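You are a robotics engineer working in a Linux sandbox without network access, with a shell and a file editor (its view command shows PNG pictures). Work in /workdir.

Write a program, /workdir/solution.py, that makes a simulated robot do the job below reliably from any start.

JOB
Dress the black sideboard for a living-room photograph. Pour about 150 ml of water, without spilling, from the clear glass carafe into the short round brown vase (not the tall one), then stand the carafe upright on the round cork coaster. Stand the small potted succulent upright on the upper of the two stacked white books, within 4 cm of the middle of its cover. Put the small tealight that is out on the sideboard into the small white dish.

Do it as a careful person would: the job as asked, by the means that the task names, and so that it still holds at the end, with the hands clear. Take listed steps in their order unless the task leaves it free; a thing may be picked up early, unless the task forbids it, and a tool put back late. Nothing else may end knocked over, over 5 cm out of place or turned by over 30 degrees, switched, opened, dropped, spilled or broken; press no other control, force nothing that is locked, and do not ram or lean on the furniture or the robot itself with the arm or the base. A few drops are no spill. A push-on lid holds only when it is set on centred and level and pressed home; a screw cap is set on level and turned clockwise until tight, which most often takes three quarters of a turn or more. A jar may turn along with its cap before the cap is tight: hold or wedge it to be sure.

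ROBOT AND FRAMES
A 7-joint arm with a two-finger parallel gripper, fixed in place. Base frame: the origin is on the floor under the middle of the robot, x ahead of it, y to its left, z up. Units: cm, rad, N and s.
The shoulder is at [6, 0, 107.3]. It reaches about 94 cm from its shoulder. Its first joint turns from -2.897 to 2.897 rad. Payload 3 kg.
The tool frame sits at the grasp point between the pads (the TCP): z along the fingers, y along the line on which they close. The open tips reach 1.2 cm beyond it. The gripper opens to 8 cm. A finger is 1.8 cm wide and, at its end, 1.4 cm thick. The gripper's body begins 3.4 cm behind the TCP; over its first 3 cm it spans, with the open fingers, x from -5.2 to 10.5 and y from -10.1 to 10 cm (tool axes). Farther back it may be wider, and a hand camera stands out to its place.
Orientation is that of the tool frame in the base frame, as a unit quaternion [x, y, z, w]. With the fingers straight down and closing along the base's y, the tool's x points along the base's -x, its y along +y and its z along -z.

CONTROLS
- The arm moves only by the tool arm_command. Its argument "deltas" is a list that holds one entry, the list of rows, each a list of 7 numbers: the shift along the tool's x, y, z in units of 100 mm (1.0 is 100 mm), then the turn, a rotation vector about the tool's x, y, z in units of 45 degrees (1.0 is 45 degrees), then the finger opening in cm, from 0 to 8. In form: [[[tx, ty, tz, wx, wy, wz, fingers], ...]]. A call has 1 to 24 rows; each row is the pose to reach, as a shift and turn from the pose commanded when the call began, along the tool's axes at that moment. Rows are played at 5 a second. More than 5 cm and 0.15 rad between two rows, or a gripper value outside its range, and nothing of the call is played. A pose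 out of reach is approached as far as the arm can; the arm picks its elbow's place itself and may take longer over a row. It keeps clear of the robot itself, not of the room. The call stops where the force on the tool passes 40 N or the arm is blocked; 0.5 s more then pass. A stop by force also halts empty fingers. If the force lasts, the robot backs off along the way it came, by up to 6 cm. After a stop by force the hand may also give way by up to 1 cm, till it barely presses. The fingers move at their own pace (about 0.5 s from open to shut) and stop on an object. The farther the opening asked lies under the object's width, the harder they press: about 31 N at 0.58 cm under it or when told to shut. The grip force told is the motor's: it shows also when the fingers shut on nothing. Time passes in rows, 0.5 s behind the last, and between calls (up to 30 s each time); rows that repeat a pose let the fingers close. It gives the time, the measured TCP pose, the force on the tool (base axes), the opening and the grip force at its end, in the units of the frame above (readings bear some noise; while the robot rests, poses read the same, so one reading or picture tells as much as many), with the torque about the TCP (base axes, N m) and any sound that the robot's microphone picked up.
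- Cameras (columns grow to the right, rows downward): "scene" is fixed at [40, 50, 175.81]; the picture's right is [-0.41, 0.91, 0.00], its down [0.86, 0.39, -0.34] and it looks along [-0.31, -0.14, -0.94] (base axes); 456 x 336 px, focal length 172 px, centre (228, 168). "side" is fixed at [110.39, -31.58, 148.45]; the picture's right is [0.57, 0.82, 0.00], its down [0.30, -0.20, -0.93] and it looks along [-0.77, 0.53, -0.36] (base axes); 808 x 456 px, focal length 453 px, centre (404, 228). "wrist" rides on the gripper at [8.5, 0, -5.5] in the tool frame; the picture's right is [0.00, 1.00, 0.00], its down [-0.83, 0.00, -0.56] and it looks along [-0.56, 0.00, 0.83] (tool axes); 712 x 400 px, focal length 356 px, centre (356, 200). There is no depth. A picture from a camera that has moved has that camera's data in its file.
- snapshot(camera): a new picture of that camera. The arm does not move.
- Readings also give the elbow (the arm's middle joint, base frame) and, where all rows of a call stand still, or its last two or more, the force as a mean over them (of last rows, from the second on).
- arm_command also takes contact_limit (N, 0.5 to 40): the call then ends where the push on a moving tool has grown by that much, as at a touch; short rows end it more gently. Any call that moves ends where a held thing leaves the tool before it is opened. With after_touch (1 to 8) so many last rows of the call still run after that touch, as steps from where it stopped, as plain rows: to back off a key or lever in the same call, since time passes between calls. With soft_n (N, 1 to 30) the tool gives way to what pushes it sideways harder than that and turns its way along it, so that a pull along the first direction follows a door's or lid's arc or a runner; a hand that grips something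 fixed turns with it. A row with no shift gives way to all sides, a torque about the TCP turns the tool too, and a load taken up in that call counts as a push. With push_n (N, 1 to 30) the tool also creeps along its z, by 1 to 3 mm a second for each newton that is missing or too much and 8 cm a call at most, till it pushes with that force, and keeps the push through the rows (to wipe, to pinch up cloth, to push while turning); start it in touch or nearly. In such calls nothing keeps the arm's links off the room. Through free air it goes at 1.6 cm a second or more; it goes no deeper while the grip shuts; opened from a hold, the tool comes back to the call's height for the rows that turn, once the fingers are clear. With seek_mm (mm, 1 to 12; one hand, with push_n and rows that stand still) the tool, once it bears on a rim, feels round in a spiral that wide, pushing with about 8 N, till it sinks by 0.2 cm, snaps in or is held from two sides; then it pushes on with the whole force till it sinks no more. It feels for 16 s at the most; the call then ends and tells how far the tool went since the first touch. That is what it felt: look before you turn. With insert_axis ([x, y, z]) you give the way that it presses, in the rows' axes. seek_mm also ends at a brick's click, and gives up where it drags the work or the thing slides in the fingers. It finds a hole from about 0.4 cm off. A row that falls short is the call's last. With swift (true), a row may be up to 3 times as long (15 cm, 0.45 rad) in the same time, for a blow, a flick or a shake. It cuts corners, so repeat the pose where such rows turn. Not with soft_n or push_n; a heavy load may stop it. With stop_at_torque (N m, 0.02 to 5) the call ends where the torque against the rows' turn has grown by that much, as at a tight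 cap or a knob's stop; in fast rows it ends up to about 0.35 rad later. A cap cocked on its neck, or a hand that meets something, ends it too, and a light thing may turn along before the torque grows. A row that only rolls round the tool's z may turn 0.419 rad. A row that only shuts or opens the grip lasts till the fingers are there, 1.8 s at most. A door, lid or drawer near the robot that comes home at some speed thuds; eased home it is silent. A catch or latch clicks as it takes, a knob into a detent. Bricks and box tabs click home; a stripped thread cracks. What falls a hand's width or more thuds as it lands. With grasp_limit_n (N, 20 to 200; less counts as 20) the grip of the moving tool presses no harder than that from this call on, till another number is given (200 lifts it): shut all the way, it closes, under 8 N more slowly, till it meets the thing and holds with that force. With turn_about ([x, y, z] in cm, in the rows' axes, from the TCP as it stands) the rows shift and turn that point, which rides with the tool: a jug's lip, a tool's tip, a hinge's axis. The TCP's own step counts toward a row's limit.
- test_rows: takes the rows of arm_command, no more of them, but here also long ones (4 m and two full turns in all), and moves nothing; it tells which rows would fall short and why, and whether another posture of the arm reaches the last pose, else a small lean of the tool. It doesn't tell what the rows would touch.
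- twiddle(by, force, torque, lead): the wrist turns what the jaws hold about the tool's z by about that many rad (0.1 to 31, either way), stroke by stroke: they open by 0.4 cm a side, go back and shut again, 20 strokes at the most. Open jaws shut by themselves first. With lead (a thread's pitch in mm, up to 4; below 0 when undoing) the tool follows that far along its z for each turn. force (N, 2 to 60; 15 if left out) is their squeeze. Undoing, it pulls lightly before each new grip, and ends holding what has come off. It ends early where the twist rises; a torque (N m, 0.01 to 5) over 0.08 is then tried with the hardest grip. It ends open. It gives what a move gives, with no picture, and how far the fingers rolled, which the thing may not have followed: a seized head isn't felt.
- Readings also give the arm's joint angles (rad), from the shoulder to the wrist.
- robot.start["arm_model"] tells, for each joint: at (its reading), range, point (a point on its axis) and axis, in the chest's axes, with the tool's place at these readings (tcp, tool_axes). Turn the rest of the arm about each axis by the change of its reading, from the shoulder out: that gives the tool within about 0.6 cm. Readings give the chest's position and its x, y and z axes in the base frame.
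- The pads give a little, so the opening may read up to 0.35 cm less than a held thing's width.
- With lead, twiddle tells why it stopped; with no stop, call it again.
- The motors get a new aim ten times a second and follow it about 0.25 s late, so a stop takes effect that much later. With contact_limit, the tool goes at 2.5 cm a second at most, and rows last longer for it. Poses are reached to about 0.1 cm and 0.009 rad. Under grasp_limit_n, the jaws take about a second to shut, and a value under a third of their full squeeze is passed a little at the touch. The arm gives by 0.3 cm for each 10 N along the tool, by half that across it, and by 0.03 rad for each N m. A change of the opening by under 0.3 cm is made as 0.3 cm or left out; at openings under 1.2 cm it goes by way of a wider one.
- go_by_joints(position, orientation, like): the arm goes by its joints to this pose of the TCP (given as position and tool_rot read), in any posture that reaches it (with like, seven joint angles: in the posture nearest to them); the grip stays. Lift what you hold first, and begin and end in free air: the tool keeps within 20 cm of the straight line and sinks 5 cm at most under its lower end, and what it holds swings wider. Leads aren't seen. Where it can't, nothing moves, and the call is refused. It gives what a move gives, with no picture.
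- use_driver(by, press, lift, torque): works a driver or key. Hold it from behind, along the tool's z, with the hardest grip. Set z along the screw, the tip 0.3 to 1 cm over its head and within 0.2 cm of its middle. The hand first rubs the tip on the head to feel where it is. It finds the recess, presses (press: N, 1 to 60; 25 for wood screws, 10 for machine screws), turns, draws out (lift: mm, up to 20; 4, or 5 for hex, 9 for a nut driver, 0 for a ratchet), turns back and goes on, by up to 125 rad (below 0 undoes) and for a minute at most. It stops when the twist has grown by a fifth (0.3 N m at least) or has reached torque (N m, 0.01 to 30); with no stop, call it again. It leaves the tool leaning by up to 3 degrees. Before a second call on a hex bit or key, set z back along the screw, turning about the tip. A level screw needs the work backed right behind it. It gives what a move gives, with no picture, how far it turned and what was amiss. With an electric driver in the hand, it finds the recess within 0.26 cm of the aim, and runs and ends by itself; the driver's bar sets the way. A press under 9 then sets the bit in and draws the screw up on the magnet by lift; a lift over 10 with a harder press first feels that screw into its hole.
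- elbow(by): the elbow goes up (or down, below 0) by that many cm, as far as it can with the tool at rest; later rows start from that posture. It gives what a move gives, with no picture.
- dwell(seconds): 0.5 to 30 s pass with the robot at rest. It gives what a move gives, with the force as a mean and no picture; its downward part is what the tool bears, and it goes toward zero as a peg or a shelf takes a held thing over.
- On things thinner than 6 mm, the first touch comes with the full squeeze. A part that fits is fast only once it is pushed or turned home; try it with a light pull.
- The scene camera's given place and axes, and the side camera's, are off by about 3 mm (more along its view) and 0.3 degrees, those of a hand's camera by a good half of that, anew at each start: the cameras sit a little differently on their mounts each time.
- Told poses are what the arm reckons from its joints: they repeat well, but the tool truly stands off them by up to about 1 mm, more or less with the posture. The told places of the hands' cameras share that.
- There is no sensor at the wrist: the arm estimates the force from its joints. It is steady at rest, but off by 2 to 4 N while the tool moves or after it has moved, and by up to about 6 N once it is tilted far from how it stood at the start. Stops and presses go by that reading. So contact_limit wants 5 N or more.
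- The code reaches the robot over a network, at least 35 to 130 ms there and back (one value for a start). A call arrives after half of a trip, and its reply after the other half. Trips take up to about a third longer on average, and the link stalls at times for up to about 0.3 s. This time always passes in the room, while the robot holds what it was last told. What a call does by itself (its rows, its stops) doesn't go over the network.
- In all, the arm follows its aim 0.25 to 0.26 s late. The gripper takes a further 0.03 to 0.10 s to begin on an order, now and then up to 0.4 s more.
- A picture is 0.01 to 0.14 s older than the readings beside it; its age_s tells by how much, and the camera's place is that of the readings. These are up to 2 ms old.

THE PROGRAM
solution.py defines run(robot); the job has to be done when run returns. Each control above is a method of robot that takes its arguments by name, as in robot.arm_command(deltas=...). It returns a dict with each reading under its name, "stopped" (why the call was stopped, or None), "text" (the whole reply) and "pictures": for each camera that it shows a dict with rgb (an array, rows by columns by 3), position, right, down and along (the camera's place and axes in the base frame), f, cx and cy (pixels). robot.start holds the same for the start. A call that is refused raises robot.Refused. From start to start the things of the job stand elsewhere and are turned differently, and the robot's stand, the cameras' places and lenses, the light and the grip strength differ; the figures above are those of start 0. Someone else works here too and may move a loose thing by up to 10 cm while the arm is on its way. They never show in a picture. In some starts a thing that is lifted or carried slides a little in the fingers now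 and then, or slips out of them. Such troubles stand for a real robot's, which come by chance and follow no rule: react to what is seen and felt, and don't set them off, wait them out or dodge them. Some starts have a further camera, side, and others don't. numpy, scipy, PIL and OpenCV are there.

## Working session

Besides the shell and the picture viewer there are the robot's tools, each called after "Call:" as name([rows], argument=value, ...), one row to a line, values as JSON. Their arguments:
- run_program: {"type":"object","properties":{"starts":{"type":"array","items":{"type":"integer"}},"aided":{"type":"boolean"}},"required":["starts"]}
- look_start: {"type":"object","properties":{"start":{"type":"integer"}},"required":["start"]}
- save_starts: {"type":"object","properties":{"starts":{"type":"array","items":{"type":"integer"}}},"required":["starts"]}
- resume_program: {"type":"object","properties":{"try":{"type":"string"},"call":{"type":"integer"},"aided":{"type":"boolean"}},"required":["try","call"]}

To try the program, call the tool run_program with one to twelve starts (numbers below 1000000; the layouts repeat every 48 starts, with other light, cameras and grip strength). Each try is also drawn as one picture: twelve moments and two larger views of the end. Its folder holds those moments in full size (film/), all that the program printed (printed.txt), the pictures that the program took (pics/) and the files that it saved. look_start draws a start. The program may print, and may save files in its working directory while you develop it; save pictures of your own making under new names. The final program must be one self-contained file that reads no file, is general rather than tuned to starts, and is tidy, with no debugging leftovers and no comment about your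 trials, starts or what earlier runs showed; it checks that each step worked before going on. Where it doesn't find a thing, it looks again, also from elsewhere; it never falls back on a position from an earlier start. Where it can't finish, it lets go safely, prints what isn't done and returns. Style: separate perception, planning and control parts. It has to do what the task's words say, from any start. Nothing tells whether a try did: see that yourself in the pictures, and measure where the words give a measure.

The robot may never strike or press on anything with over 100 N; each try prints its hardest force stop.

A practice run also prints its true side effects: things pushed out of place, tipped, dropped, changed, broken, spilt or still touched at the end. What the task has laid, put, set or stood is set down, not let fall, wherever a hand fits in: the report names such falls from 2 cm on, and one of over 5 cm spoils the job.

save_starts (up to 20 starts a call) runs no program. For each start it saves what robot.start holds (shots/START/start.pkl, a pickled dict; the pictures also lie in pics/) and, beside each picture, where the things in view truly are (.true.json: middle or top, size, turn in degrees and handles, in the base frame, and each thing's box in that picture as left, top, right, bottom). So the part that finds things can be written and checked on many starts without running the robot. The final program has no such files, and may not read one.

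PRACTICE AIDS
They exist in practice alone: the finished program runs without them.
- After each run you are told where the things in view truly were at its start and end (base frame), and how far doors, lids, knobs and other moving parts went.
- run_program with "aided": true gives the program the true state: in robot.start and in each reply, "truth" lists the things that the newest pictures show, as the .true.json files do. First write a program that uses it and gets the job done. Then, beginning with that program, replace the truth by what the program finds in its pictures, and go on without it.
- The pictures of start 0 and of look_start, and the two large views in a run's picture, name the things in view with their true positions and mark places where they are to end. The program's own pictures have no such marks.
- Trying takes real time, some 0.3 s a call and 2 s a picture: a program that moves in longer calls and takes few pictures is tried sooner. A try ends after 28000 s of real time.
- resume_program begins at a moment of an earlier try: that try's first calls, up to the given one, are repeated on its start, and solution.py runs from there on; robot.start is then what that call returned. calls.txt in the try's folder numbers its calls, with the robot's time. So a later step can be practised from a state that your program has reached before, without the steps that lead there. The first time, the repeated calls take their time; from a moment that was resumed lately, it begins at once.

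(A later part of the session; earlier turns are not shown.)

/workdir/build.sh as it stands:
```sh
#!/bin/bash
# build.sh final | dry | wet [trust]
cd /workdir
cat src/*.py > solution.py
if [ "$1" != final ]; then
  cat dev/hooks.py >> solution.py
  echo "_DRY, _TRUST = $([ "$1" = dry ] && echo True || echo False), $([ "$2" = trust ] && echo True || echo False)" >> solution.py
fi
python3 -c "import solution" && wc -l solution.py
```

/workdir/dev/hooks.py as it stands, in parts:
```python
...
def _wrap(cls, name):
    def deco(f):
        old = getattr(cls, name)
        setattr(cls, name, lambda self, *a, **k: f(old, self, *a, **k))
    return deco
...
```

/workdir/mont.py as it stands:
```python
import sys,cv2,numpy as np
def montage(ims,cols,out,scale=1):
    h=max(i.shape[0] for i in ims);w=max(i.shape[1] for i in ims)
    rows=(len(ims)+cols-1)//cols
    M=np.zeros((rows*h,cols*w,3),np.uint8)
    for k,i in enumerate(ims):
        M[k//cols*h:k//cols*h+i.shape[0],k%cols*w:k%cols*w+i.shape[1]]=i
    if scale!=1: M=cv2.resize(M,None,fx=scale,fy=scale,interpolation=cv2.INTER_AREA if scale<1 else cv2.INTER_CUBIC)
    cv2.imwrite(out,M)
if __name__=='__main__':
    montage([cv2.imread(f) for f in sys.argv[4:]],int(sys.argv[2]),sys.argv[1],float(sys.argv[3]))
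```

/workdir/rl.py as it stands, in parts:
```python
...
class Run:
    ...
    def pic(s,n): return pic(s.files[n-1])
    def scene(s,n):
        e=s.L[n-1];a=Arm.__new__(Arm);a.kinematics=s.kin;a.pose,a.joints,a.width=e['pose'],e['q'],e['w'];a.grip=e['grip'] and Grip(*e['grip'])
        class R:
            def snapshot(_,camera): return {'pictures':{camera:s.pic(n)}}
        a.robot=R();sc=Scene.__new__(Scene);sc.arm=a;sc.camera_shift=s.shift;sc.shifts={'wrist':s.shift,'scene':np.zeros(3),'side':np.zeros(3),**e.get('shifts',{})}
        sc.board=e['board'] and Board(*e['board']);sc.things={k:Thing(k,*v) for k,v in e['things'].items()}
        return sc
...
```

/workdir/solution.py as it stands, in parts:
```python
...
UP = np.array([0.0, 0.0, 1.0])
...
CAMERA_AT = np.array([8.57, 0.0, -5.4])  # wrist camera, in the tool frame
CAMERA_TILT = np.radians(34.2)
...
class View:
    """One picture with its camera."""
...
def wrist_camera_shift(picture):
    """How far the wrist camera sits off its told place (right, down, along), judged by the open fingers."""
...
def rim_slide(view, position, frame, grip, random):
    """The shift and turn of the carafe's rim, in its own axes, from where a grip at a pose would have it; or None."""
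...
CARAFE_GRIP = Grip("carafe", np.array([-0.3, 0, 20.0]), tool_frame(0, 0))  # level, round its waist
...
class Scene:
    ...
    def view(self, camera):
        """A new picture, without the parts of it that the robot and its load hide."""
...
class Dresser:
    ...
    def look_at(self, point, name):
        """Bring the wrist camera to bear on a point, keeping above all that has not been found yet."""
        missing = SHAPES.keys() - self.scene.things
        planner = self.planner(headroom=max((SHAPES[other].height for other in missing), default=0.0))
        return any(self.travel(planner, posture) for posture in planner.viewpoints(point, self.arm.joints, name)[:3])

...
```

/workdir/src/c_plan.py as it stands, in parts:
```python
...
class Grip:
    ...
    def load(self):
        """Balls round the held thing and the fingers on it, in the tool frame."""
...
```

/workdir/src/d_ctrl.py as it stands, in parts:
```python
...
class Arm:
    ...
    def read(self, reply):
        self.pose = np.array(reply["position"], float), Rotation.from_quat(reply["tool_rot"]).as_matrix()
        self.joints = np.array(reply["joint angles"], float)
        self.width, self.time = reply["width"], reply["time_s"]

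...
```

View /workdir/runs/027_start162/film.png

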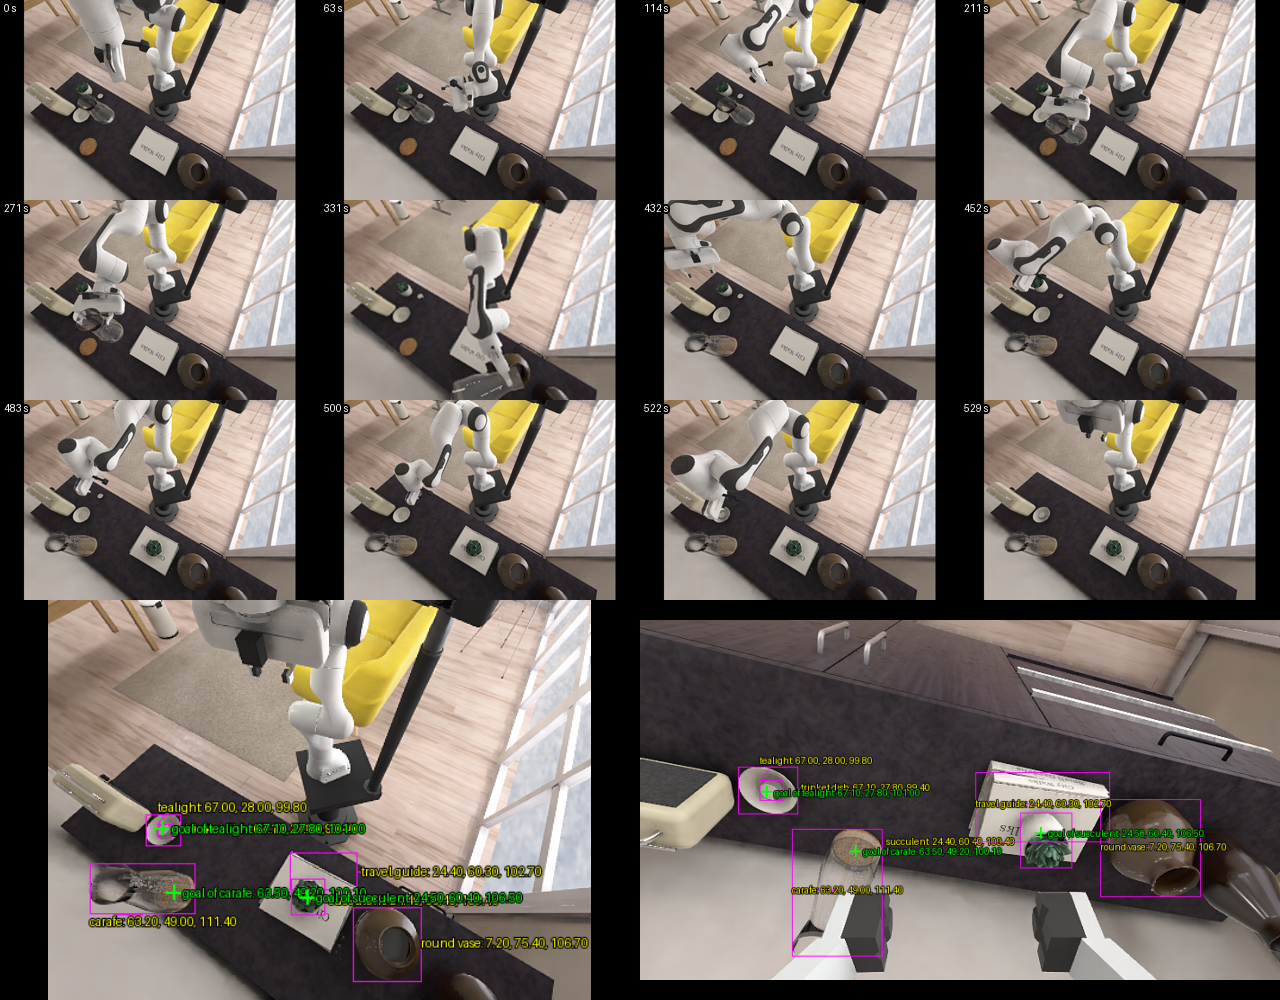

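```bash
cd /workdir && export OMP_NUM_THREADS=1 OPENBLAS_NUM_THREADS=1 && V=1 python3 lv2.py t167:31.6,32.2,48.6,53.2 t162:51.6,32.5,63.2,49.0 t172:25.9,37.8,46.5,47.6 | cut -c1-100; cat > tl.py <<'E'
# tilt timeline of a pour from the pictures' camera data and calls.txt
import sys,glob,json,numpy as np
for s in sys.argv[1:]:
    d=sorted(glob.glob(f'runs/*start{s}'))[-1]
    calls=[l.split() for l in open(d+'/calls.txt')]
    t=[float(c[1]) for c in calls]; k=[c[3] for c in calls]
    snaps=[i for i in range(2,len(k)-1) if k[i]=='snapshot' and k[i-1]=='dwell' and k[i-2]=='arm_command']
    P=[json.load(open(f)) for f in sorted(glob.glob(d+'/pics/*_wrist.json'))]
    tl=[np.degrees(np.arctan2(abs(p['right'][2]),-(0.8268*p['down'][2]+0.5626*p['along'][2]))) for p in P if abs(p['right'][2])>.93][-len(snaps):]
    out=[]
    for i,a in zip(snaps,tl):
        j=i+1
        while k[j]=='dwell': j+=1
        out.append(f'{a:.1f}x{j-i}')
    print(s,' '.join(out[-10:]),open(d+'/printed.txt').read().split()[-3])
E
python3 tl.py 161 162 163 164 165 166 167 168 169 170 171 172 151 155 133
```

```text
  075_wrist.png 0 el50 d40 q0.62 top 4.57 (0.66) bottom 0.37 (8.66) band 4.19
  078_wrist.png 0 el50 d40 q0.61 top 4.58 (0.66) bottom 0.38 (8.51) band 4.20
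  240_wrist.png 1 el54 d60 q0.57 top 2.15 (0.47) bottom 0.26 (0.81) band 1.90
  242_wrist.png 1 el54 d60 q0.57 top 2.15 (0.47) bottom 0.25 (0.82) band 1.90
  244_wrist.png 1 el53 d47 q0.54 top 2.48 (0.45) bottom 0.71 (0.72) band 1.77
  277_wrist.png 1 el44 d50 q0.50 top 2.49 (0.48) bottom 0.66 (1.39) band 1.83
  279_wrist.png 1 el44 d50 q0.50 top 2.51 (0.50) bottom 0.69 (1.56) band 1.83
  281_wrist.png 1 el32 d37 q0.48 top 2.74 (0.46) bottom 0.88 (2.15) band 1.86
  284_wrist.png 1 el32 d37 q0.52 top 2.74 (0.46) bottom 0.88 (2.09) band 1.86
  308_wrist.png 1 el35 d42 q0.52 top 2.78 (0.42) bottom 0.94 (1.54) band 1.84
  310_wrist.png 1 el35 d42 q0.52 top 2.78 (0.42) bottom 0.93 (1.58) band 1.85
  312_wrist.png 1 el48 d72 q0.57 top 2.77 (0.46) bottom 0.93 (0.86) band 1.84
  314_wrist.png 1 el48 d72 q0.57 top 2.79 (0.46) bottom 0.96 (0.83) band 1.83
027_start167 band 4.19 (2) -> 1.85 (11) drop 2.35 = 203 ml | top drop 1.91 = 166 ml
  000_wrist.png 0 el57 d59 q0.63 top 4.82 (0.47) bottom 0.85 (2.10) band 3.97
  005_wrist.png 0 el56 d66 q0.62 top 4.85 (0.47) bottom 0.87 (2.23) band 3.98
  008_wrist.png 0 el53 d68 q0.68 top 4.74 (0.42) bottom 0.81 (2.44) band 3.93
  046_wrist.png 0 el50 d40 q0.56 top 4.38 (0.43) bottom 0.41 (3.93) band 3.97
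  049_wrist.png 0 el50 d40 q0.56 top 4.38 (0.44) bottom 0.40 (4.04) band 3.97
  368_wrist.png 1 el54 d61 q0.60 top 2.29 (0.47) bottom 0.57 (0.52) band 1.71
  370_wrist.png 1 el54 d61 q0.61 top 2.28 (0.46) bottom 0.56 (0.45) band 1.72
  440_wrist.png 1 el45 d35 q0.52 top 2.73 (0.54) bottom 0.85 (1.83) band 1.88
  445_wrist.png 1 el43 d78 q0.46 top 2.92 (0.50) bottom 1.11 (0.96) band 1.81
  447_wrist.png 1 el43 d78 q0.46 top 2.87 (0.52) bottom 1.05 (1.00) band 1.82
027_start162 band 3.97 (5) -> 1.82 (5) drop 2.14 = 186 ml | top drop 1.85 = 160 ml
  085_wrist.png 0 el56 d49 q0.63 top 4.00 (0.45) bottom -0.09 (2.15) band 4.09
  088_wrist.png 0 el49 d40 q0.61 top 4.19 (0.50) bottom 0.14 (3.34) band 4.04
  091_wrist.png 0 el49 d40 q0.61 top 4.22 (0.48) bottom 0.17 (3.04) band 4.05
  282_wrist.png 1 el35 d59 q0.51 top 3.12 (0.39) bottom 1.13 (1.11) band 1.99
  302_wrist.png 1 el36 d30 q0.52 top 2.97 (0.33) bottom 0.96 (1.27) band 2.01
  315_wrist.png 1 el45 d38 q0.51 top 3.03 (0.42) bottom 1.05 (0.87) band 1.98
  322_wrist.png 1 el52 d69 q0.56 top 3.21 (0.42) bottom 1.29 (0.49) band 1.92
  324_wrist.png 1 el52 d69 q0.56 top 3.26 (0.42) bottom 1.34 (0.52) band 1.92
027_start172 band 4.05 (3) -> 1.99 (5) drop 2.06 = 179 ml | top drop 1.13 = 97 ml
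161 78.0x3 79.7x3 81.1x3 83.1x3 84.3x4 86.2x4 87.5x10 89.2x11 90.8x11 91.9x2 153
162 83.1x6 84.9x3 86.8x3 87.7x3 90.0x3 91.3x8 92.6x9 94.9x11 95.5x7 97.0x2 160
163 75.8x3 77.3x3 79.1x3 80.3x4 81.9x3 83.7x3 85.5x3 87.1x11 88.3x9 90.3x10 150
164 77.3x4 78.3x3 80.6x3 81.5x3 83.6x3 85.0x4 86.4x3 88.4x11 89.6x9 91.3x11 150
165 77.2x3 78.8x6 80.5x3 81.6x5 83.6x5 85.3x6 86.7x10 88.3x10 89.9x10 90.5x2 156
166 79.3x3 80.7x3 82.4x3 84.3x3 85.6x3 86.9x3 89.1x11 90.0x8 91.9x10 92.7x2 158
167 78.0x3 79.6x3 81.2x3 83.3x3 84.2x3 86.3x8 87.9x10 89.4x10 90.6x9 91.8x2 170
168 78.6x3 79.9x7 81.8x3 83.0x3 84.8x3 86.3x3 88.2x8 89.7x10 91.0x9 93.0x5 151
169 78.4x3 80.1x3 81.7x3 83.0x6 85.1x3 86.4x3 88.2x9 89.6x10 91.2x10 92.8x2 148
170 78.7x3 80.6x3 82.4x4 83.7x3 85.1x5 86.7x7 88.8x12 90.1x9 91.5x10 92.4x2 158
171 79.5x3 81.7x7 83.2x3 84.8x3 86.0x3 87.8x3 89.4x11 91.2x10 92.6x9 93.1x2 154
172 79.6x4 81.1x3 82.6x3 84.4x3 85.9x3 87.2x3 89.1x10 90.3x9 92.3x10 93.0x2 155
151 77.3x3 78.9x3 80.6x3 82.3x3 83.5x3 85.3x3 87.0x10 88.5x10 89.7x9 90.9x2 165
155 74.9x4 76.6x3 77.8x3 80.0x3 81.4x3 83.1x3 84.5x8 86.3x10 87.5x9 88.8x2 152
133 79.5x3 81.2x3 83.0x5 84.7x3 86.1x4 87.4x3 89.6x12 91.0x11 92.0x9 93.5x2 159
```

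```bash
cd /workdir && cat g5.py g7.py t31.py; cat dev/hooks.py
```

```text
from rl import *
import re
NEW={'018_start108':146,'018_start110':145,'018_start112':147,'018_start113':160,'018_start116':153,'018_start118':148,'018_start119':151,'018_start121':159,
'019_start110':162,'019_start119':167,'019_start122':141,'019_start123':151,'019_start124':160,'019_start125':157,'019_start126':163,'019_start127':152,'019_start129':161,'019_start130':162,
'021_start36':121,'021_start37':147,'021_start43':167,'021_start45':130,'021_start46':150}
OLD={'013_start53':152,'013_start58':170,'013_start59':160,'017_start100':176,'017_start102':174,'017_start103':149,'017_start105':167,'017_start107':164,'017_start109':170,'017_start98':130,'017_start99':149,'014_start60':143,'014_start66':140,'014_start69':144,'014_start70':143,'014_start72':155,'014_start76':131}
def events(d):
    ev=[]
    for l in open('runs/'+d+'/printed.txt'):
        if l.startswith('  W '): x=[float(a) for a in re.findall(r'-?\d+\.?\d*',l)];ev.append(('W',x[0],x[1:4],x[4]))
        if l.startswith('  T '): ev.append(('T',*[float(a) for a in l.split()[1:]]))
    if d in OLD: ev=[('T',e[1]+.3,ev[i+1][3]) if e[0]=='T' else e for i,e in enumerate(ev)]
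    return ev
def replay(G,d,seed=0,trace=None):
    ev=events(d);g=G(ev[0][1],ev[0][3],np.random.default_rng(seed))
    for e in ev:
        if e[0]=='W': g.weighed(e[1],e[2])
        else:
            if trace is not None: trace.append(round(g.poured()))
            g.tilted(e[1],e[2])
    return g.poured(.9)
def report(G,tag=''):
    for M in (NEW,OLD):
        e=np.array([replay(G,d)-m for d,m in M.items()]);print(tag,e.round().astype(int),'mean',e.mean().round(1),'sd',e.std().round(1),flush=True)
if __name__=='__main__':
    D=[]
    for d in {**NEW,**OLD}:
        ev=events(d);k=0
        for a,b in zip(ev,ev[1:]):
            k=0 if b[0]=='T' else k+1
            if a[0]==b[0]=='W' and b[3]<81.6: x=np.subtract(b[2],a[2])/.00981;D.append((k,np.hypot(*x[:2]),x[2]))
    D=np.array(D);print(len(D))
    for name,m in (('first',D[:,0]==2),('later',D[:,0]>2),('side<2.5',D[:,1]<2.5),('2.5-5',(D[:,1]>=2.5)&(D[:,1]<5)),('5-10',(D[:,1]>=5)&(D[:,1]<10)),('>10',D[:,1]>=10)):
        print(name,m.sum(),np.median(D[m,2]).round(1),np.percentile(abs(D[m,2]),[50,68,90,95,99,100]).round(1))
    report(PourGauge,'now')
    class G:
        COUNT,PER_DEGREE,RATE,NOISE,NU,SAG,PD=80000,32.,.35,1.7,3,2.,1.5
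        def __init__(s,time,degrees,random):
            s.time,s.degrees,s.random=time,degrees,random
            s.excess=random.uniform(-850,0,s.COUNT);s.per_degree=random.normal(s.PER_DEGREE,s.PD,s.COUNT);s.rate=s.RATE*random.lognormal(0,.1,s.COUNT)
            s.total,s.misfit=np.zeros((2,s.COUNT));s.samples=0
        outflow,weights,poured=PourGauge.outflow,PourGauge.weights,PourGauge.poured
        def advance(s,time):
            out=s.outflow(max(time-s.time,0));s.time,s.total,s.excess=time,s.total+out,s.excess-out;return out
        def weighed(s,time,n):
            out=s.advance(time);f=np.asarray(n)/.00981
            if s.samples:
                c=f-s.force;noise=max(s.NOISE,.4*np.hypot(*c[:2]))
                s.misfit+=(s.NU+1)/2*np.log1p(((c[2]-out)/noise)**2/s.NU)
            s.force,s.samples=f,s.samples+1
        def tilted(s,time,deg):
            s.advance(time);s.excess+=(deg-s.degrees)*s.per_degree+s.random.normal(0,s.SAG,s.COUNT);s.degrees,s.samples=deg,0
    report(G,'walk')
    for k in ({'SAG':4.},{'SAG':1.,'PD':.7},{'NOISE':2.4},{'RATE':.3},{'RATE':.4}): report(type('H',(G,),k),str(k))
from g5 import *
t=time.time();report(PourGauge,'new');print(time.time()-t)
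for d in ('021_start36','021_start45','021_start37','018_start116'): tr=[];print(d,round(replay(PourGauge,d,1,tr)),tr)
# closed loop on a simulated carafe, with the logged dry-step noise
segs=[]
for d in {**NEW,**OLD}:
    cur=[]
    for e in events(d):
        if e[0]=='T':
            if len(cur)>1: segs.append(np.diff(cur,axis=0))
            cur=[]
        elif e[3]<81.6: cur.append(e[2])
later=np.vstack([s[1:] for s in segs]);R=np.random.default_rng(1)
def loop(sag=0):
    on,k,rate=R.uniform(80,88),R.normal(1,.05),.3*R.lognormal(0,.12);cap=lambda a:-k*(31*(a-87)-.65*(a-87)**2)
    t,cmd,tot,V=0,70.,0,cap(on);true=70.;g=PourGauge(0,70.,R);b=np.zeros(3);nz=[np.zeros(3)]+list(segs[R.integers(len(segs))]);off=0
    def run(dt):
        nonlocal t,tot,V;o=max(V-cap(true),0)*(1-np.exp(-rate*dt));t+=dt;tot+=o;V-=o
    while cmd<102:
        run(.75 if not g.samples else 1.05);b=b+(nz.pop(0) if nz else later[R.integers(len(later))]);g.weighed(t,b+[0,0,tot*.00981])
        if g.samples==1: continue
        if g.poured(1.4)>150: break
        if g.settled() and g.poured(6)<150:
            cmd+=np.clip((162-g.poured(1000))/g.per_degree,.6,1.6);run(1.05);m=cmd+R.normal(0,.15)
            if tot>40: off=sag
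            true=m+R.normal(0,.1)-off;g.tilted(t,m);b=R.normal(0,1,3);nz=[np.zeros(3)]+list(segs[R.integers(len(segs))])
    run(.9);return tot
for sag,n in ((0,400),(2,60)):
    x=np.array([loop(sag) for _ in range(n)]);print('sim sag',sag,x.mean().round(),x.std().round(1),np.percentile(x,[0,1,5,95,99,100]).round())
import re,glob,sys,numpy as np
for d in sorted(sum([glob.glob('runs/'+a) for a in sys.argv[1:]],[])):
    segs=[[]]
    for l in open(d+'/printed.txt'):
        if l.startswith('  T '): segs.append([])
        m=re.match(r'  W (\S+) (\[.*\]) tilt (\S+) now (\S+)',l)
        if m: segs[-1].append((float(m[1]),eval(m[2])[2]/.00981,float(m[3]),float(m[4])))
    print(d[5:])
    for s in segs[-7:]:
        s=np.array(s)
        if len(s): print(f'   t{s[0,0]:.1f} tilt {s[0,2]:.2f}',(s[:,1]-s[0,1]).round().astype(int)[1:].tolist(),f'gauge {s[0,3]:.0f}..{s[-1,3]:.0f}')


# ---------------- development hooks
import pickle as _pk, time as _tm
np.set_printoptions(precision=2, suppress=True, linewidth=200)
_N = {'books': 'travel guide', 'vase': 'round vase', 'dish': 'trinket dish'}
_LOG, _T, _SUM = [], {}, []
def _truth(r):
    t = r.get('truth')
    if t:
        for x in (t['things'] if isinstance(t, dict) else t):
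            old = _T.get(x['name'])
            if old and 'centre' in x and np.linalg.norm(np.subtract(old['centre'], x['centre'])) > 0.25 and not (_D.arm.grip and _D.arm.grip.name == x['name']):
                _say(f"TRUE {x['name']} {old['centre']}->{x['centre']}", x['name'] not in _HELD)
                _HELD.discard(x['name'])
            _T[x['name']] = x
    if _D.arm.grip: _HELD.add(_D.arm.grip.name)
_HELD = set()
def _say(s, keep=True):
    print(f'{_D.arm.time:.0f}s', s)
    if keep: _SUM.append(f'{_D.arm.time:.0f}s {s}')
def _wrap(cls, name):
    def deco(f):
        old = getattr(cls, name)
        setattr(cls, name, lambda self, *a, **k: f(old, self, *a, **k))
    return deco
@_wrap(Arm, 'read')
def _(old, self, r):
    old(self, r)
    print('   t', r['time_s'], self.pose[0], 'F', r.get('mean force', r['force']), 'w', r['width'], r['grip_force'], 'q', self.joints, (r.get('stopped') or '')[:70])
    if np.linalg.norm(r['force']) > (16 if self.grip and self.grip.name == 'carafe' else 9): _say(f"FORCE {r['force']} {_PH[-1]}")
@_wrap(Scene, 'view')
def _(old, self, camera, **k):
    rb = self.arm.robot
    class R:
        Refused = rb.Refused
        def snapshot(_, camera):
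            r = rb.snapshot(camera=camera); _truth(r); return r
    self.arm.robot = R()
    try: v = old(self, camera, **k)
    finally: self.arm.robot = rb
    a = self.arm
    _LOG.append(dict(cam=camera, t=a.time, pose=a.pose, q=a.joints, w=a.width, phase=_PH[-1], grip=a.grip and (a.grip.name, a.grip.point, a.grip.frame), truth=dict(_T),
                     things={n: (t.foot, t.yaw) for n, t in self.things.items()}, board=self.board and (self.board.middle, self.board.yaw)))
    print('   pic', len(_LOG), camera)
    return v
@_wrap(Scene, 'record')
def _(old, self, name, thing, views):
    t = old(self, name, thing, views); tr = _T.get(_N.get(name, name))
    if t: print('  seen', t.name, t.foot, f'{np.degrees(t.yaw):.0f} q{t.quality:.2f}', 'err', tr and t.foot[:2] - tr['centre'][:2])
    if not t or (tr and np.linalg.norm(t.foot[:2] - tr['centre'][:2]) > 1.1): _say(f'saw {name} #{len(_LOG)} ' + ('NONE' if not t else f"q{t.quality:.2f} e{t.foot[:2] - tr['centre'][:2]}"))
    return t
@_wrap(Arm, 'go')
def _(old, self, q):
    t = self.time; ok = old(self, q)
    if not ok: _say('go refused' if t == self.time else 'go off'); print(q)
    return ok
@_wrap(Arm, 'call')
def _(old, self, control, **k):
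    try: return old(self, control, **k)
    except self.robot.Refused as e: print('REFUSED', e); raise
_PH = ['']
def _phase(n):
    @_wrap(Dresser, n)
    def _(old, self, *a, **k):
        _say('> ' + n, False); _PH.append(n)
        try:
            r = old(self, *a, **k)
        except Setback as e:
            if not hasattr(e, 'said'): _say(f'! {n}: {e}'); e.said = 1
            raise
        finally: _PH.pop()
        if n == 'take': _say(f'took w{self.arm.width}')
        if n == 'measure_out': _say(f'poured {self.poured:.0f}')
        if n == 'look_past_load' and self.arm.grip.name == 'carafe':
            g = self.arm.grip; print('  grip', g.point, np.degrees(rotvec_of(tool_frame(0, 0).T @ g.frame)))
        return r
for _n in 'survey look_at take carry pour measure_out put release seek look_past_load close_on set_aside stand_back'.split(): _phase(_n)
@_wrap(PourGauge, 'weighed')
def _(old, self, t, f):
    old(self, t, f); print(f'  W {t:.2f} {f} tilt {np.degrees(abs(_D.arm.key[4])):.2f} now {self.poured():.0f} end {self.poured(1000):.0f}')
@_wrap(PourGauge, 'tilted')
def _(old, self, t, d):
    old(self, t, d); print(f'  T {t:.2f} {d:.2f}')
_run = run
def run(robot):
    global _D
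    init = Dresser.__init__
    def keep(self, robot):
        global _D
        _D = self; init(self, robot)
    Dresser.__init__ = keep
    if _DRY:
        def dry(self, key_for, check):
            self.arm.follow(self.arm.grip, key_for(READY_TILT), SLOW); check(); self.poured = WATER
        Dresser.measure_out = dry
    adv, cnt = Dresser.advance, [0]
    def lim(self, e):
        cnt[0] += 1; assert cnt[0] < 30, 'LOOP'; adv(self, e)
    Dresser.advance = lim
    try: _run(robot)
    finally:
        _pk.dump(_LOG, open('log.pkl', 'wb'))
        print(' ' * 2500, '; '.join(_SUM), f'END {_D.arm.time:.0f}s')
```

```bash
cd /workdir && export OMP_NUM_THREADS=1 OPENBLAS_NUM_THREADS=1 && md5sum solution.py && nproc && cat > sg.py <<'E'
# turn of the carafe in the fingers during a pour, from the rim in the wrist pictures
from rl import *
from multiprocessing import Pool
BAND={132:160,133:172,134:148,135:165,136:156,137:144,138:153,139:149,140:150,141:152,142:161,143:152,149:162,150:152,151:169,152:158,153:141,154:150,155:168,156:150,157:139,158:164,159:146,160:165,161:140,162:186,163:144,164:152,165:166,166:153,167:203,168:156,169:145,170:175,171:162,172:179}
def one(s):
    d=sorted(glob.glob(f'runs/02[567]*start{s}'))[-1]
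    k=[l.split()[3] for l in open(d+'/calls.txt')]
    snaps=[i for i in range(2,len(k)-1) if k[i]=='snapshot' and k[i-1]=='dwell' and k[i-2]=='arm_command']
    n=[]
    for i in snaps:
        j=i+1
        while k[j]=='dwell': j+=1
        n.append(j-i)
    fs=[f for f in sorted(glob.glob(d+'/pics/*_wrist.png')) if abs(json.load(open(f[:-3]+'json'))['right'][2])>.93][-8:]
    sh=wrist_camera_shift(pic(d+'/pics/000_wrist.png')); out=[]
    for f,m in zip(fs,n[-8:]):
        p=pic(f); v=View(p,sh,6.7); c,sn=np.cos(CAMERA_TILT),np.sin(CAMERA_TILT)
        r,dn,al=v.axes; fr=np.column_stack([-c*dn-sn*al,r,-sn*dn+c*al]); pos=np.array(p['position'])-fr@CAMERA_AT
        ys=[rim_slide(v,pos,fr,CARAFE_GRIP,np.random.default_rng(i)) for i in range(3)]
        y=np.median([a[0][1] for a in ys if a]) if any(ys) else np.nan
        out.append((np.degrees(np.arctan2(abs(r[2]),fr[2,0])),m,-np.degrees(y/5.2)*np.sign((fr@CARAFE_GRIP.frame.T)[2,1])))
    return s,np.array(out),int(open(d+'/printed.txt').read().split()[-3])
if __name__=='__main__':
    res=Pool(4).map(one,list(BAND)); pickle.dump(res,open('sg.pkl','wb'))
    for s,o,g in sorted(res,key=lambda r:BAND[r[0]]-r[2]):
        print(s,f'{BAND[s]-g:+3d} end{o[-1,0]:.0f}',' '.join(f'{int(m)}:{y:+.1f}' for a,m,y in o[1:]))
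E
timeout 560 python3 sg.py
```

```text
b6688daa26254e2d0171ae8c87a19537  solution.py
1
161 -13 end92 3:-1.3 4:-1.3 4:-1.2 10:-1.3 11:-1.2 11:-1.2 2:-1.1
137 -12 end94 3:-2.0 3:-1.1 6:-2.2 10:-2.9 9:-2.1 10:-2.0 2:-2.2
153 -11 end93 3:-3.5 3:-3.4 3:-3.4 3:-3.5 11:-3.9 9:-4.0 3:-4.5
157 -11 end91 3:-0.8 5:-0.8 3:-0.7 9:-1.1 10:-0.9 10:-0.9 2:-0.9
159  -8 end91 3:-0.9 3:-0.6 3:-0.6 10:-0.6 10:-0.6 10:-0.5 2:-0.7
134  -6 end93 3:-0.0 3:-1.1 6:-1.2 10:-1.2 9:-1.2 10:-1.1 2:-1.1
163  -6 end90 4:-0.7 3:-0.7 3:-0.8 3:-0.8 11:-0.8 9:-0.7 10:-0.8
166  -5 end93 3:-0.8 3:-0.9 3:-0.9 11:-0.9 8:-0.9 10:-0.9 2:-0.9
141  -3 end91 5:-0.2 5:-0.3 5:-0.2 11:-0.2 10:-0.2 10:-0.2 2:-0.5
169  -3 end93 6:-1.2 3:-1.3 3:-1.3 9:-1.2 10:-1.3 10:-1.3 2:-1.3
139  -1 end89 3:-1.1 3:-1.1 3:-1.0 6:-1.1 9:-1.0 11:-1.0 6:-1.1
156  -1 end92 3:-2.4 3:-2.5 3:-2.4 9:-2.3 11:-2.6 10:-2.4 2:-2.4
140  +0 end91 3:-0.0 3:-0.1 5:-0.0 11:-0.0 9:-0.1 11:-0.0 3:-0.2
154  +0 end89 3:-0.1 3:-0.1 3:-0.1 4:-0.1 11:-0.1 11:-0.2 11:-0.2
138  +2 end94 3:-2.1 3:-2.1 4:-2.4 10:-2.2 10:-2.3 10:-2.4 2:-2.1
164  +2 end91 3:-0.7 3:-0.7 4:-0.7 3:-0.8 11:-0.8 9:-0.8 11:-0.8
150  +3 end92 4:-1.9 3:-1.4 3:-1.9 10:-0.9 10:-1.0 10:-1.2 3:-1.1
143  +4 end91 3:-0.3 3:-0.4 3:-0.4 7:-0.3 11:-0.2 9:-0.3 2:-0.3
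151  +4 end91 3:-0.7 3:-0.7 3:-0.8 10:-0.8 10:-0.6 9:-0.8 2:-0.8
142  +5 end93 3:-0.2 3:-0.2 3:-0.2 11:-0.3 11:-0.2 9:-0.2 2:-0.3
168  +5 end93 3:-1.8 3:-1.7 3:-2.4 8:-2.4 10:-1.7 9:-2.5 5:-2.5
136  +6 end91 3:-0.6 3:-0.6 4:-0.5 9:-0.6 8:-0.6 10:-0.6 2:-0.7
152  +7 end88 3:-0.1 4:-0.1 4:-0.0 9:-0.1 9:-0.2 9:-0.1 2:-0.1
171  +8 end93 3:-2.7 3:-2.6 3:-2.9 11:-2.7 10:-2.7 9:-2.2 2:-2.7
132  +9 end92 3:-2.0 3:-1.7 3:-1.7 10:-1.7 10:-1.9 11:-1.6 2:-2.0
149 +10 end93 4:-2.0 3:-1.0 3:-1.8 9:-1.2 10:-1.4 8:-2.0 2:-1.3
165 +10 end91 5:-0.4 5:-0.4 6:-0.3 10:-0.4 10:-0.5 10:-0.4 2:-0.4
135 +11 end90 3:-1.3 3:-1.4 3:-1.5 9:-1.3 10:-1.4 9:-1.4 2:-1.2
133 +13 end93 3:-3.1 4:-2.5 3:-2.9 12:-3.0 11:-2.9 9:-2.9 2:-1.9
158 +13 end92 3:-1.2 4:-1.1 3:-1.2 10:-1.2 12:-1.2 10:-1.2 2:-1.2
160 +15 end94 3:-1.3 4:-1.2 3:-1.2 10:-1.2 10:-1.3 10:-1.3 2:-1.3
155 +16 end89 3:-0.2 3:-0.3 3:-0.2 8:-0.3 10:-0.4 9:-0.3 2:-0.3
170 +17 end92 3:-0.4 5:-0.5 7:-0.5 12:-0.5 9:-0.5 10:-0.6 2:-0.5
172 +24 end93 3:-2.0 3:-2.1 3:-1.9 10:-1.8 9:-1.8 10:-1.9 2:-1.9
162 +26 end97 3:-4.6 3:-4.3 8:-4.2 9:-4.3 11:-4.1 7:-3.8 2:-5.1
167 +33 end92 3:-0.5 3:-0.4 8:-0.3 10:-0.4 10:-0.5 9:-0.4 2:-0.4
```

```bash
cd /workdir && export OMP_NUM_THREADS=1 OPENBLAS_NUM_THREADS=1 && python3 - <<'E'
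from util import *
ims=[]
for s,sl in ((167,slice(-7,-1)),(163,slice(-5,-2))):
    d=f'runs/027_start{s}'
    fs=[f for f in sorted(glob.glob(d+'/pics/*_wrist.png')) if abs(json.load(open(f[:-3]+'json'))['right'][2])>.93][sl]
    for f in fs:
        p=json.load(open(f[:-3]+'json')); a=np.degrees(np.arctan2(abs(p['right'][2]),-(0.8268*p['down'][2]+0.5626*p['along'][2])))
        im=cv2.imread(f); cv2.putText(im,f'{s} {a:.1f}',(5,25),0,.8,(0,255,0),2); ims.append(im)
montage(ims,3,'v/a.jpg',0.75)
E
```

```text
(no output)
```

View /workdir/v/a.jpg

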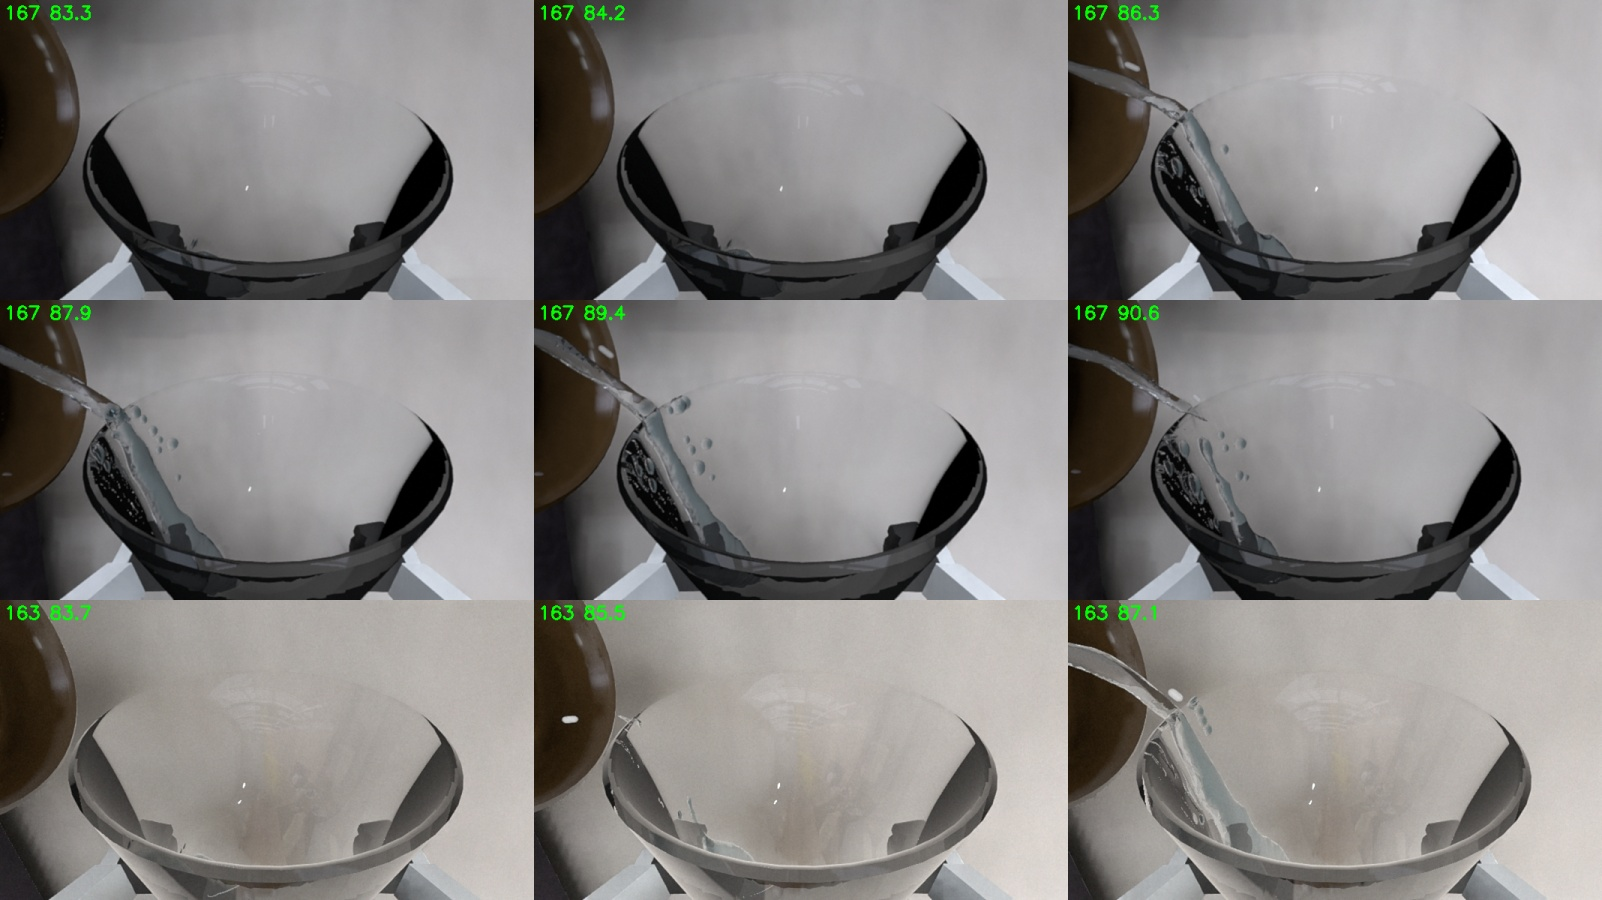

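```bash
cd /workdir && export OMP_NUM_THREADS=1 OPENBLAS_NUM_THREADS=1 && cat > dev/pour_only.py <<'E'
ERRANDS = ERRANDS[:1]
@_wrap(Dresser, 'stand_back')
def _(old, self):
    for _ in range(3):
        self.look_at(self.scene.things['carafe'].foot + 5 * UP, 'carafe')
    old(self)
E
cat > dev/film_pour.py <<'E'
@_wrap(PourGauge, 'weighed')
def _(old, self, t, f):
    old(self, t, f)
    if self.degrees > 78:
        for _ in range(2 if self.samples == 1 else 1): _D.scene.view('wrist')
E
./build.sh wet && cat dev/pour_only.py dev/film_pour.py >> solution.py && python3 -c "import solution"
```

```text
1843 solution.py
```

Call:
run_program(starts=[167,170,172,161,155,157], aided=true)

```text
start 167: the program ran to its end; ended at 303 s after 315 calls; force stops 0; side effects: none; picture: runs/028_start167/film.png
truly, at the start (base frame, cm): carafe middle [31.6, 32.2, 110.8], turned 31.0 degrees; round vase middle [5.2, 80.8, 106.7], turned -31.0 degrees; coaster middle [48.4, 53.5, 98.5], turned 135.0 degrees; succulent middle [52.8, 13.6, 103.4], turned -17.0 degrees; travel guide middle [21.5, 63.9, 102.7], turned -41.0 degrees; tealight middle [44.1, 36.4, 99.0], turned -174.0 degrees; trinket dish middle [58.4, 43.3, 99.4], turned 15.0 degrees
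truly, at the end (base frame, cm): carafe middle [48.8, 53.5, 111.4], turned 94.0 degrees; round vase middle [5.2, 80.8, 106.7], turned -31.0 degrees; coaster middle [48.3, 53.5, 98.5], turned 135.0 degrees; succulent middle [52.8, 13.6, 103.4], turned -17.0 degrees; travel guide middle [21.5, 63.9, 102.7], turned -41.0 degrees; tealight middle [44.1, 36.4, 99.0], turned -174.0 degrees; trinket dish middle [58.4, 43.3, 99.4], turned 15.0 degrees
truly, parts that move: travel guide cover turns from 0 (shut) to 178 (open) degrees: -0 at the start, -0 to -0 on the way, -0 at the end; gardening book cover turns from 0 (shut) to 178 (open) degrees: -0 at the start, -0 to -0 on the way, -0 at the end; top drawer slides from 0 (shut) to 300 (open) mm: 0 at the start, 0 to 0 on the way, 0 at the end
                                                                                                                                                                                                                                                                                                                                                                                                                                                                                                                                                                                                                                                                                                                                                                                                                                                                                                                                                                                                                                                                                                                                                                                                                                                                                                                                                                                                                                                                                                                                                                                                                                                           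                                                                                                                                                                                                                                                                                                                                                                                                                                                                                                                                                                                                                                                                           20s go refused; 20s go refused; 20s go refused; 20s go refused; 30s go refused; 49s go off; 86s took w6.94; 90s ! carry: the carafe slid in the fingers; 107s TRUE carafe [34.5, 32.3, 110.9]->[34.5, 32.0, 110.8]; 138s took w6.97; 249s poured 154 END 302s

start 170: the program ran to its end; ended at 236 s after 271 calls; force stops 0; side effects: none; picture: runs/028_start170/film.png
truly, at the start (base frame, cm): carafe middle [32.0, 29.6, 110.8], turned 140.0 degrees; round vase middle [5.0, 66.3, 106.7], turned 47.0 degrees; coaster middle [53.2, 47.8, 98.5], turned 105.0 degrees; succulent middle [47.7, 17.8, 103.4], turned 80.0 degrees; travel guide middle [24.2, 53.4, 102.7], turned -41.0 degrees; tealight middle [78.1, -0.7, 99.0], turned -2.0 degrees; trinket dish middle [69.1, 31.0, 99.4], turned 178.0 degrees
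truly, at the end (base frame, cm): carafe middle [53.0, 48.2, 111.4], turned 111.0 degrees; round vase middle [5.0, 66.3, 106.7], turned 47.0 degrees; coaster middle [53.2, 47.8, 98.5], turned 106.0 degrees; succulent middle [47.7, 17.8, 103.4], turned 80.0 degrees; travel guide middle [24.2, 53.4, 102.7], turned -41.0 degrees; tealight middle [78.1, -0.7, 99.0], turned -2.0 degrees; trinket dish middle [69.1, 31.0, 99.4], turned 178.0 degrees
truly, parts that move: travel guide cover turns from 0 (shut) to 178 (open) degrees: -0 at the start, -0 to -0 on the way, -0 at the end; gardening book cover turns from 0 (shut) to 178 (open) degrees: -0 at the start, -0 to -0 on the way, -0 at the end; top drawer slides from 0 (shut) to 300 (open) mm: 0 at the start, 0 to 0 on the way, 0 at the end
                                                                                                                                                                                                                                                                                                                                                                                                                                                                                                                                                                                                                                                                                                                                                                                                                                                                                                                                                                                                                                                                                                                                                                                                                                                                                                                                                                                                                                                                                                                                                                                                                                                             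                                                                                                                                                                                                                                                                                                                                                                                                                                                                                                                                                                                                                                                                                                                                                                                                                                                  21s go refused; 21s go refused; 28s go off; 61s took w7.04; 186s poured 160 END 235s

start 172: the program ran to its end; ended at 273 s after 297 calls; force stops 0; side effects: none; picture: runs/028_start172/film.png
truly, at the start (base frame, cm): carafe middle [25.9, 37.8, 110.8], turned 45.0 degrees; round vase middle [12.0, 85.5, 106.7], turned 46.0 degrees; coaster middle [46.4, 47.8, 98.5], turned 4.0 degrees; succulent middle [32.9, 23.8, 103.4], turned 161.0 degrees; travel guide middle [11.7, 58.9, 102.7], turned -41.0 degrees; tealight middle [46.4, 14.0, 99.0], turned -133.0 degrees; trinket dish middle [59.7, 38.7, 99.4], turned 13.0 degrees
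truly, at the end (base frame, cm): carafe middle [46.4, 47.5, 111.4], turned 67.0 degrees; round vase middle [12.0, 85.5, 106.7], turned 46.0 degrees; coaster middle [46.4, 47.8, 98.5], turned 4.0 degrees; succulent middle [32.9, 23.8, 103.4], turned 161.0 degrees; travel guide middle [11.7, 58.9, 102.7], turned -41.0 degrees; tealight middle [46.4, 14.0, 99.0], turned -133.0 degrees; trinket dish middle [59.7, 38.7, 99.4], turned 13.0 degrees
truly, parts that move: radio volume knob turns from 0 (shut) to 270 (open) degrees: 0 at the start, 0 to 0 on the way, 0 at the end; radio tuning knob turns from 0 (shut) to 270 (open) degrees: 0 at the start, 0 to 0 on the way, 0 at the end; travel guide cover turns from 0 (shut) to 178 (open) degrees: -0 at the start, -0 to -0 on the way, -0 at the end; gardening book cover turns from 0 (shut) to 178 (open) degrees: -0 at the start, -0 to -0 on the way, -0 at the end; top drawer slides from 0 (shut) to 300 (open) mm: 0 at the start, 0 to 0 on the way, 0 at the end
                                                                                                                                                                                                                                                                                                                                                                                                                                                                                                                                                                                                                                                                                                                                                                                                                                                                                                                                                                                                                                                                                                                                                                                                                                                                                                                                                                                                                                 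                                                                                                                                                                                                                                                                                                                                                                                                                                                                                                                                                                                                                                                                                                                                                                                                                                                                                                                                                                             22s go refused; 22s go refused; 22s go refused; 22s go refused; 22s go refused; 44s ! take: there is no free way to the carafe; 52s go off; 103s took w6.96; 214s poured 154 END 271s

start 161: the program ran to its end; ended at 220 s after 255 calls; force stops 0; side effects: none; picture: runs/028_start161/film.png
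truly, at the start (base frame, cm): carafe middle [44.8, 36.6, 110.8], turned -96.0 degrees; round vase middle [23.5, 83.7, 106.7], turned -124.0 degrees; coaster middle [55.7, 55.3, 98.5], turned 76.0 degrees; succulent middle [60.5, 23.1, 103.4], turned -128.0 degrees; travel guide middle [29.5, 55.1, 102.7], turned -41.0 degrees; tealight middle [69.2, 4.0, 99.0], turned 128.0 degrees; trinket dish middle [75.9, 31.1, 99.4], turned -67.0 degrees
truly, at the end (base frame, cm): carafe middle [55.5, 55.8, 111.4], turned -64.0 degrees; round vase middle [23.5, 83.7, 106.7], turned -125.0 degrees; coaster middle [55.7, 55.3, 98.5], turned 76.0 degrees; succulent middle [60.5, 23.1, 103.4], turned -128.0 degrees; travel guide middle [29.5, 55.1, 102.7], turned -41.0 degrees; tealight middle [69.2, 4.0, 99.0], turned 128.0 degrees; trinket dish middle [75.9, 31.1, 99.4], turned -67.0 degrees
truly, parts that move: travel guide cover turns from 0 (shut) to 178 (open) degrees: -0 at the start, -0 to -0 on the way, -0 at the end; gardening book cover turns from 0 (shut) to 178 (open) degrees: -0 at the start, -0 to -0 on the way, -0 at the end
                                                                                                                                                                                                                                                                                                                                                                                                                                                                                                                                                                                                                                                                                                                                                                                                                                                                                                                                                                                                                                                                                                                                                                                                                                                                                     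                                                                                                                                                                                                                                                                                                                                                                                                                                                                                                                                                                                                                                                                                                                                                                                                                                                                                                                                                                                                                                                                                                                                                                                                            21s go refused; 25s go refused; 52s took w7.05; 158s poured 159; 202s go off; 207s go off END 219s

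start 155: the program ran to its end; ended at 247 s after 266 calls; force stops 0; side effects: none; picture: runs/028_start155/film.png
truly, at the start (base frame, cm): carafe middle [29.4, 32.0, 110.8], turned -130.0 degrees; round vase middle [-0.5, 79.0, 106.7], turned -46.0 degrees; coaster middle [39.9, 49.2, 98.5], turned 45.0 degrees; succulent middle [38.9, 18.7, 103.4], turned -151.0 degrees; travel guide middle [12.9, 57.6, 102.7], turned -41.0 degrees; tealight middle [51.5, 2.8, 99.0], turned -45.0 degrees; trinket dish middle [49.9, 38.9, 99.4], turned 92.0 degrees; travel guide cover middle [13.1, 57.9, 104.0], turned to -0.0 degrees (shut 0.0, open 178.0)
truly, at the end (base frame, cm): carafe middle [40.4, 49.0, 111.4], turned -69.0 degrees; round vase middle [-0.5, 79.0, 106.7], turned -46.0 degrees; coaster middle [39.9, 49.2, 98.5], turned 45.0 degrees; succulent middle [38.9, 18.7, 103.4], turned -151.0 degrees; travel guide middle [12.9, 57.6, 102.7], turned -41.0 degrees; tealight middle [51.5, 2.8, 99.0], turned -45.0 degrees; trinket dish middle [49.9, 38.9, 99.4], turned 92.0 degrees
truly, parts that move: travel guide cover turns from 0 (shut) to 178 (open) degrees: -0 at the start, -0 to -0 on the way, -0 at the end; gardening book cover turns from 0 (shut) to 178 (open) degrees: -0 at the start, -0 to -0 on the way, -0 at the end; top drawer slides from 0 (shut) to 300 (open) mm: 0 at the start, 0 to 0 on the way, 0 at the end
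                                                                                                                                                                                                                                                                                                                                                                                                                                                                                                                                                                                                                                                                                                                                                                                                                                                                                                                                                                                                                                                                                                                                                                                                                                                                                                                                                                                                                                                                                                                                                                                                                                                                                                                                                                                                                                                                                                                                                                                                                                                                                                                                                                                                                                                                                                                                                                                                                                        60s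 took w7.06; 173s poured 151; 204s go refused; 204s go refused; 204s go refused; 204s go refused; 204s go refused; 215s go off; 215s go refused END 246s

start 157: the program ran to its end; ended at 220 s after 248 calls; force stops 0; side effects: none; picture: runs/028_start157/film.png
truly, at the start (base frame, cm): carafe middle [44.0, 10.5, 110.8], turned -122.0 degrees; round vase middle [59.4, 64.2, 106.7], turned 96.0 degrees; coaster middle [65.5, 11.6, 98.5], turned -109.0 degrees; succulent middle [56.7, -7.5, 103.4], turned -1.0 degrees; travel guide middle [54.9, 40.9, 102.7], turned -86.0 degrees; tealight middle [43.5, -21.3, 99.0], turned 22.0 degrees; trinket dish middle [70.2, -8.2, 99.4], turned 37.0 degrees; travel guide cover middle [55.2, 40.9, 104.0], turned to -0.0 degrees (shut 0.0, open 178.0)
truly, at the end (base frame, cm): carafe middle [65.0, 11.4, 111.4], turned -80.0 degrees; round vase middle [59.4, 64.2, 106.7], turned 96.0 degrees; coaster middle [65.5, 11.6, 98.5], turned -109.0 degrees; succulent middle [56.7, -7.5, 103.4], turned -1.0 degrees; travel guide middle [54.9, 40.9, 102.7], turned -86.0 degrees; tealight middle [43.5, -21.3, 99.0], turned 22.0 degrees; trinket dish middle [70.2, -8.2, 99.4], turned 37.0 degrees
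truly, parts that move: travel guide cover turns from 0 (shut) to 178 (open) degrees: -0 at the start, -0 to -0 on the way, -0 at the end; gardening book cover turns from 0 (shut) to 178 (open) degrees: -0 at the start, -0 to -0 on the way, -0 at the end; top drawer slides from 0 (shut) to 300 (open) mm: 0 at the start, 0 to 0 on the way, 0 at the end
                                                                                                                                                                                                                                                                                                                                                                                                                                                                                                                                                                                                                                                                                                                                                                                                                                                                                                                                                                                                                                                                                                                                                                                                                                                                                                                                                                                                                                                                                                                                                                                                                                                                                                                                                                                                                                                                                                                                                                                                                                                                                                                              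                                                                                                                                                                                                                                                                                                                                                                                                                 22s go off; 54s took w7.09; 168s poured 157 END 219s
```

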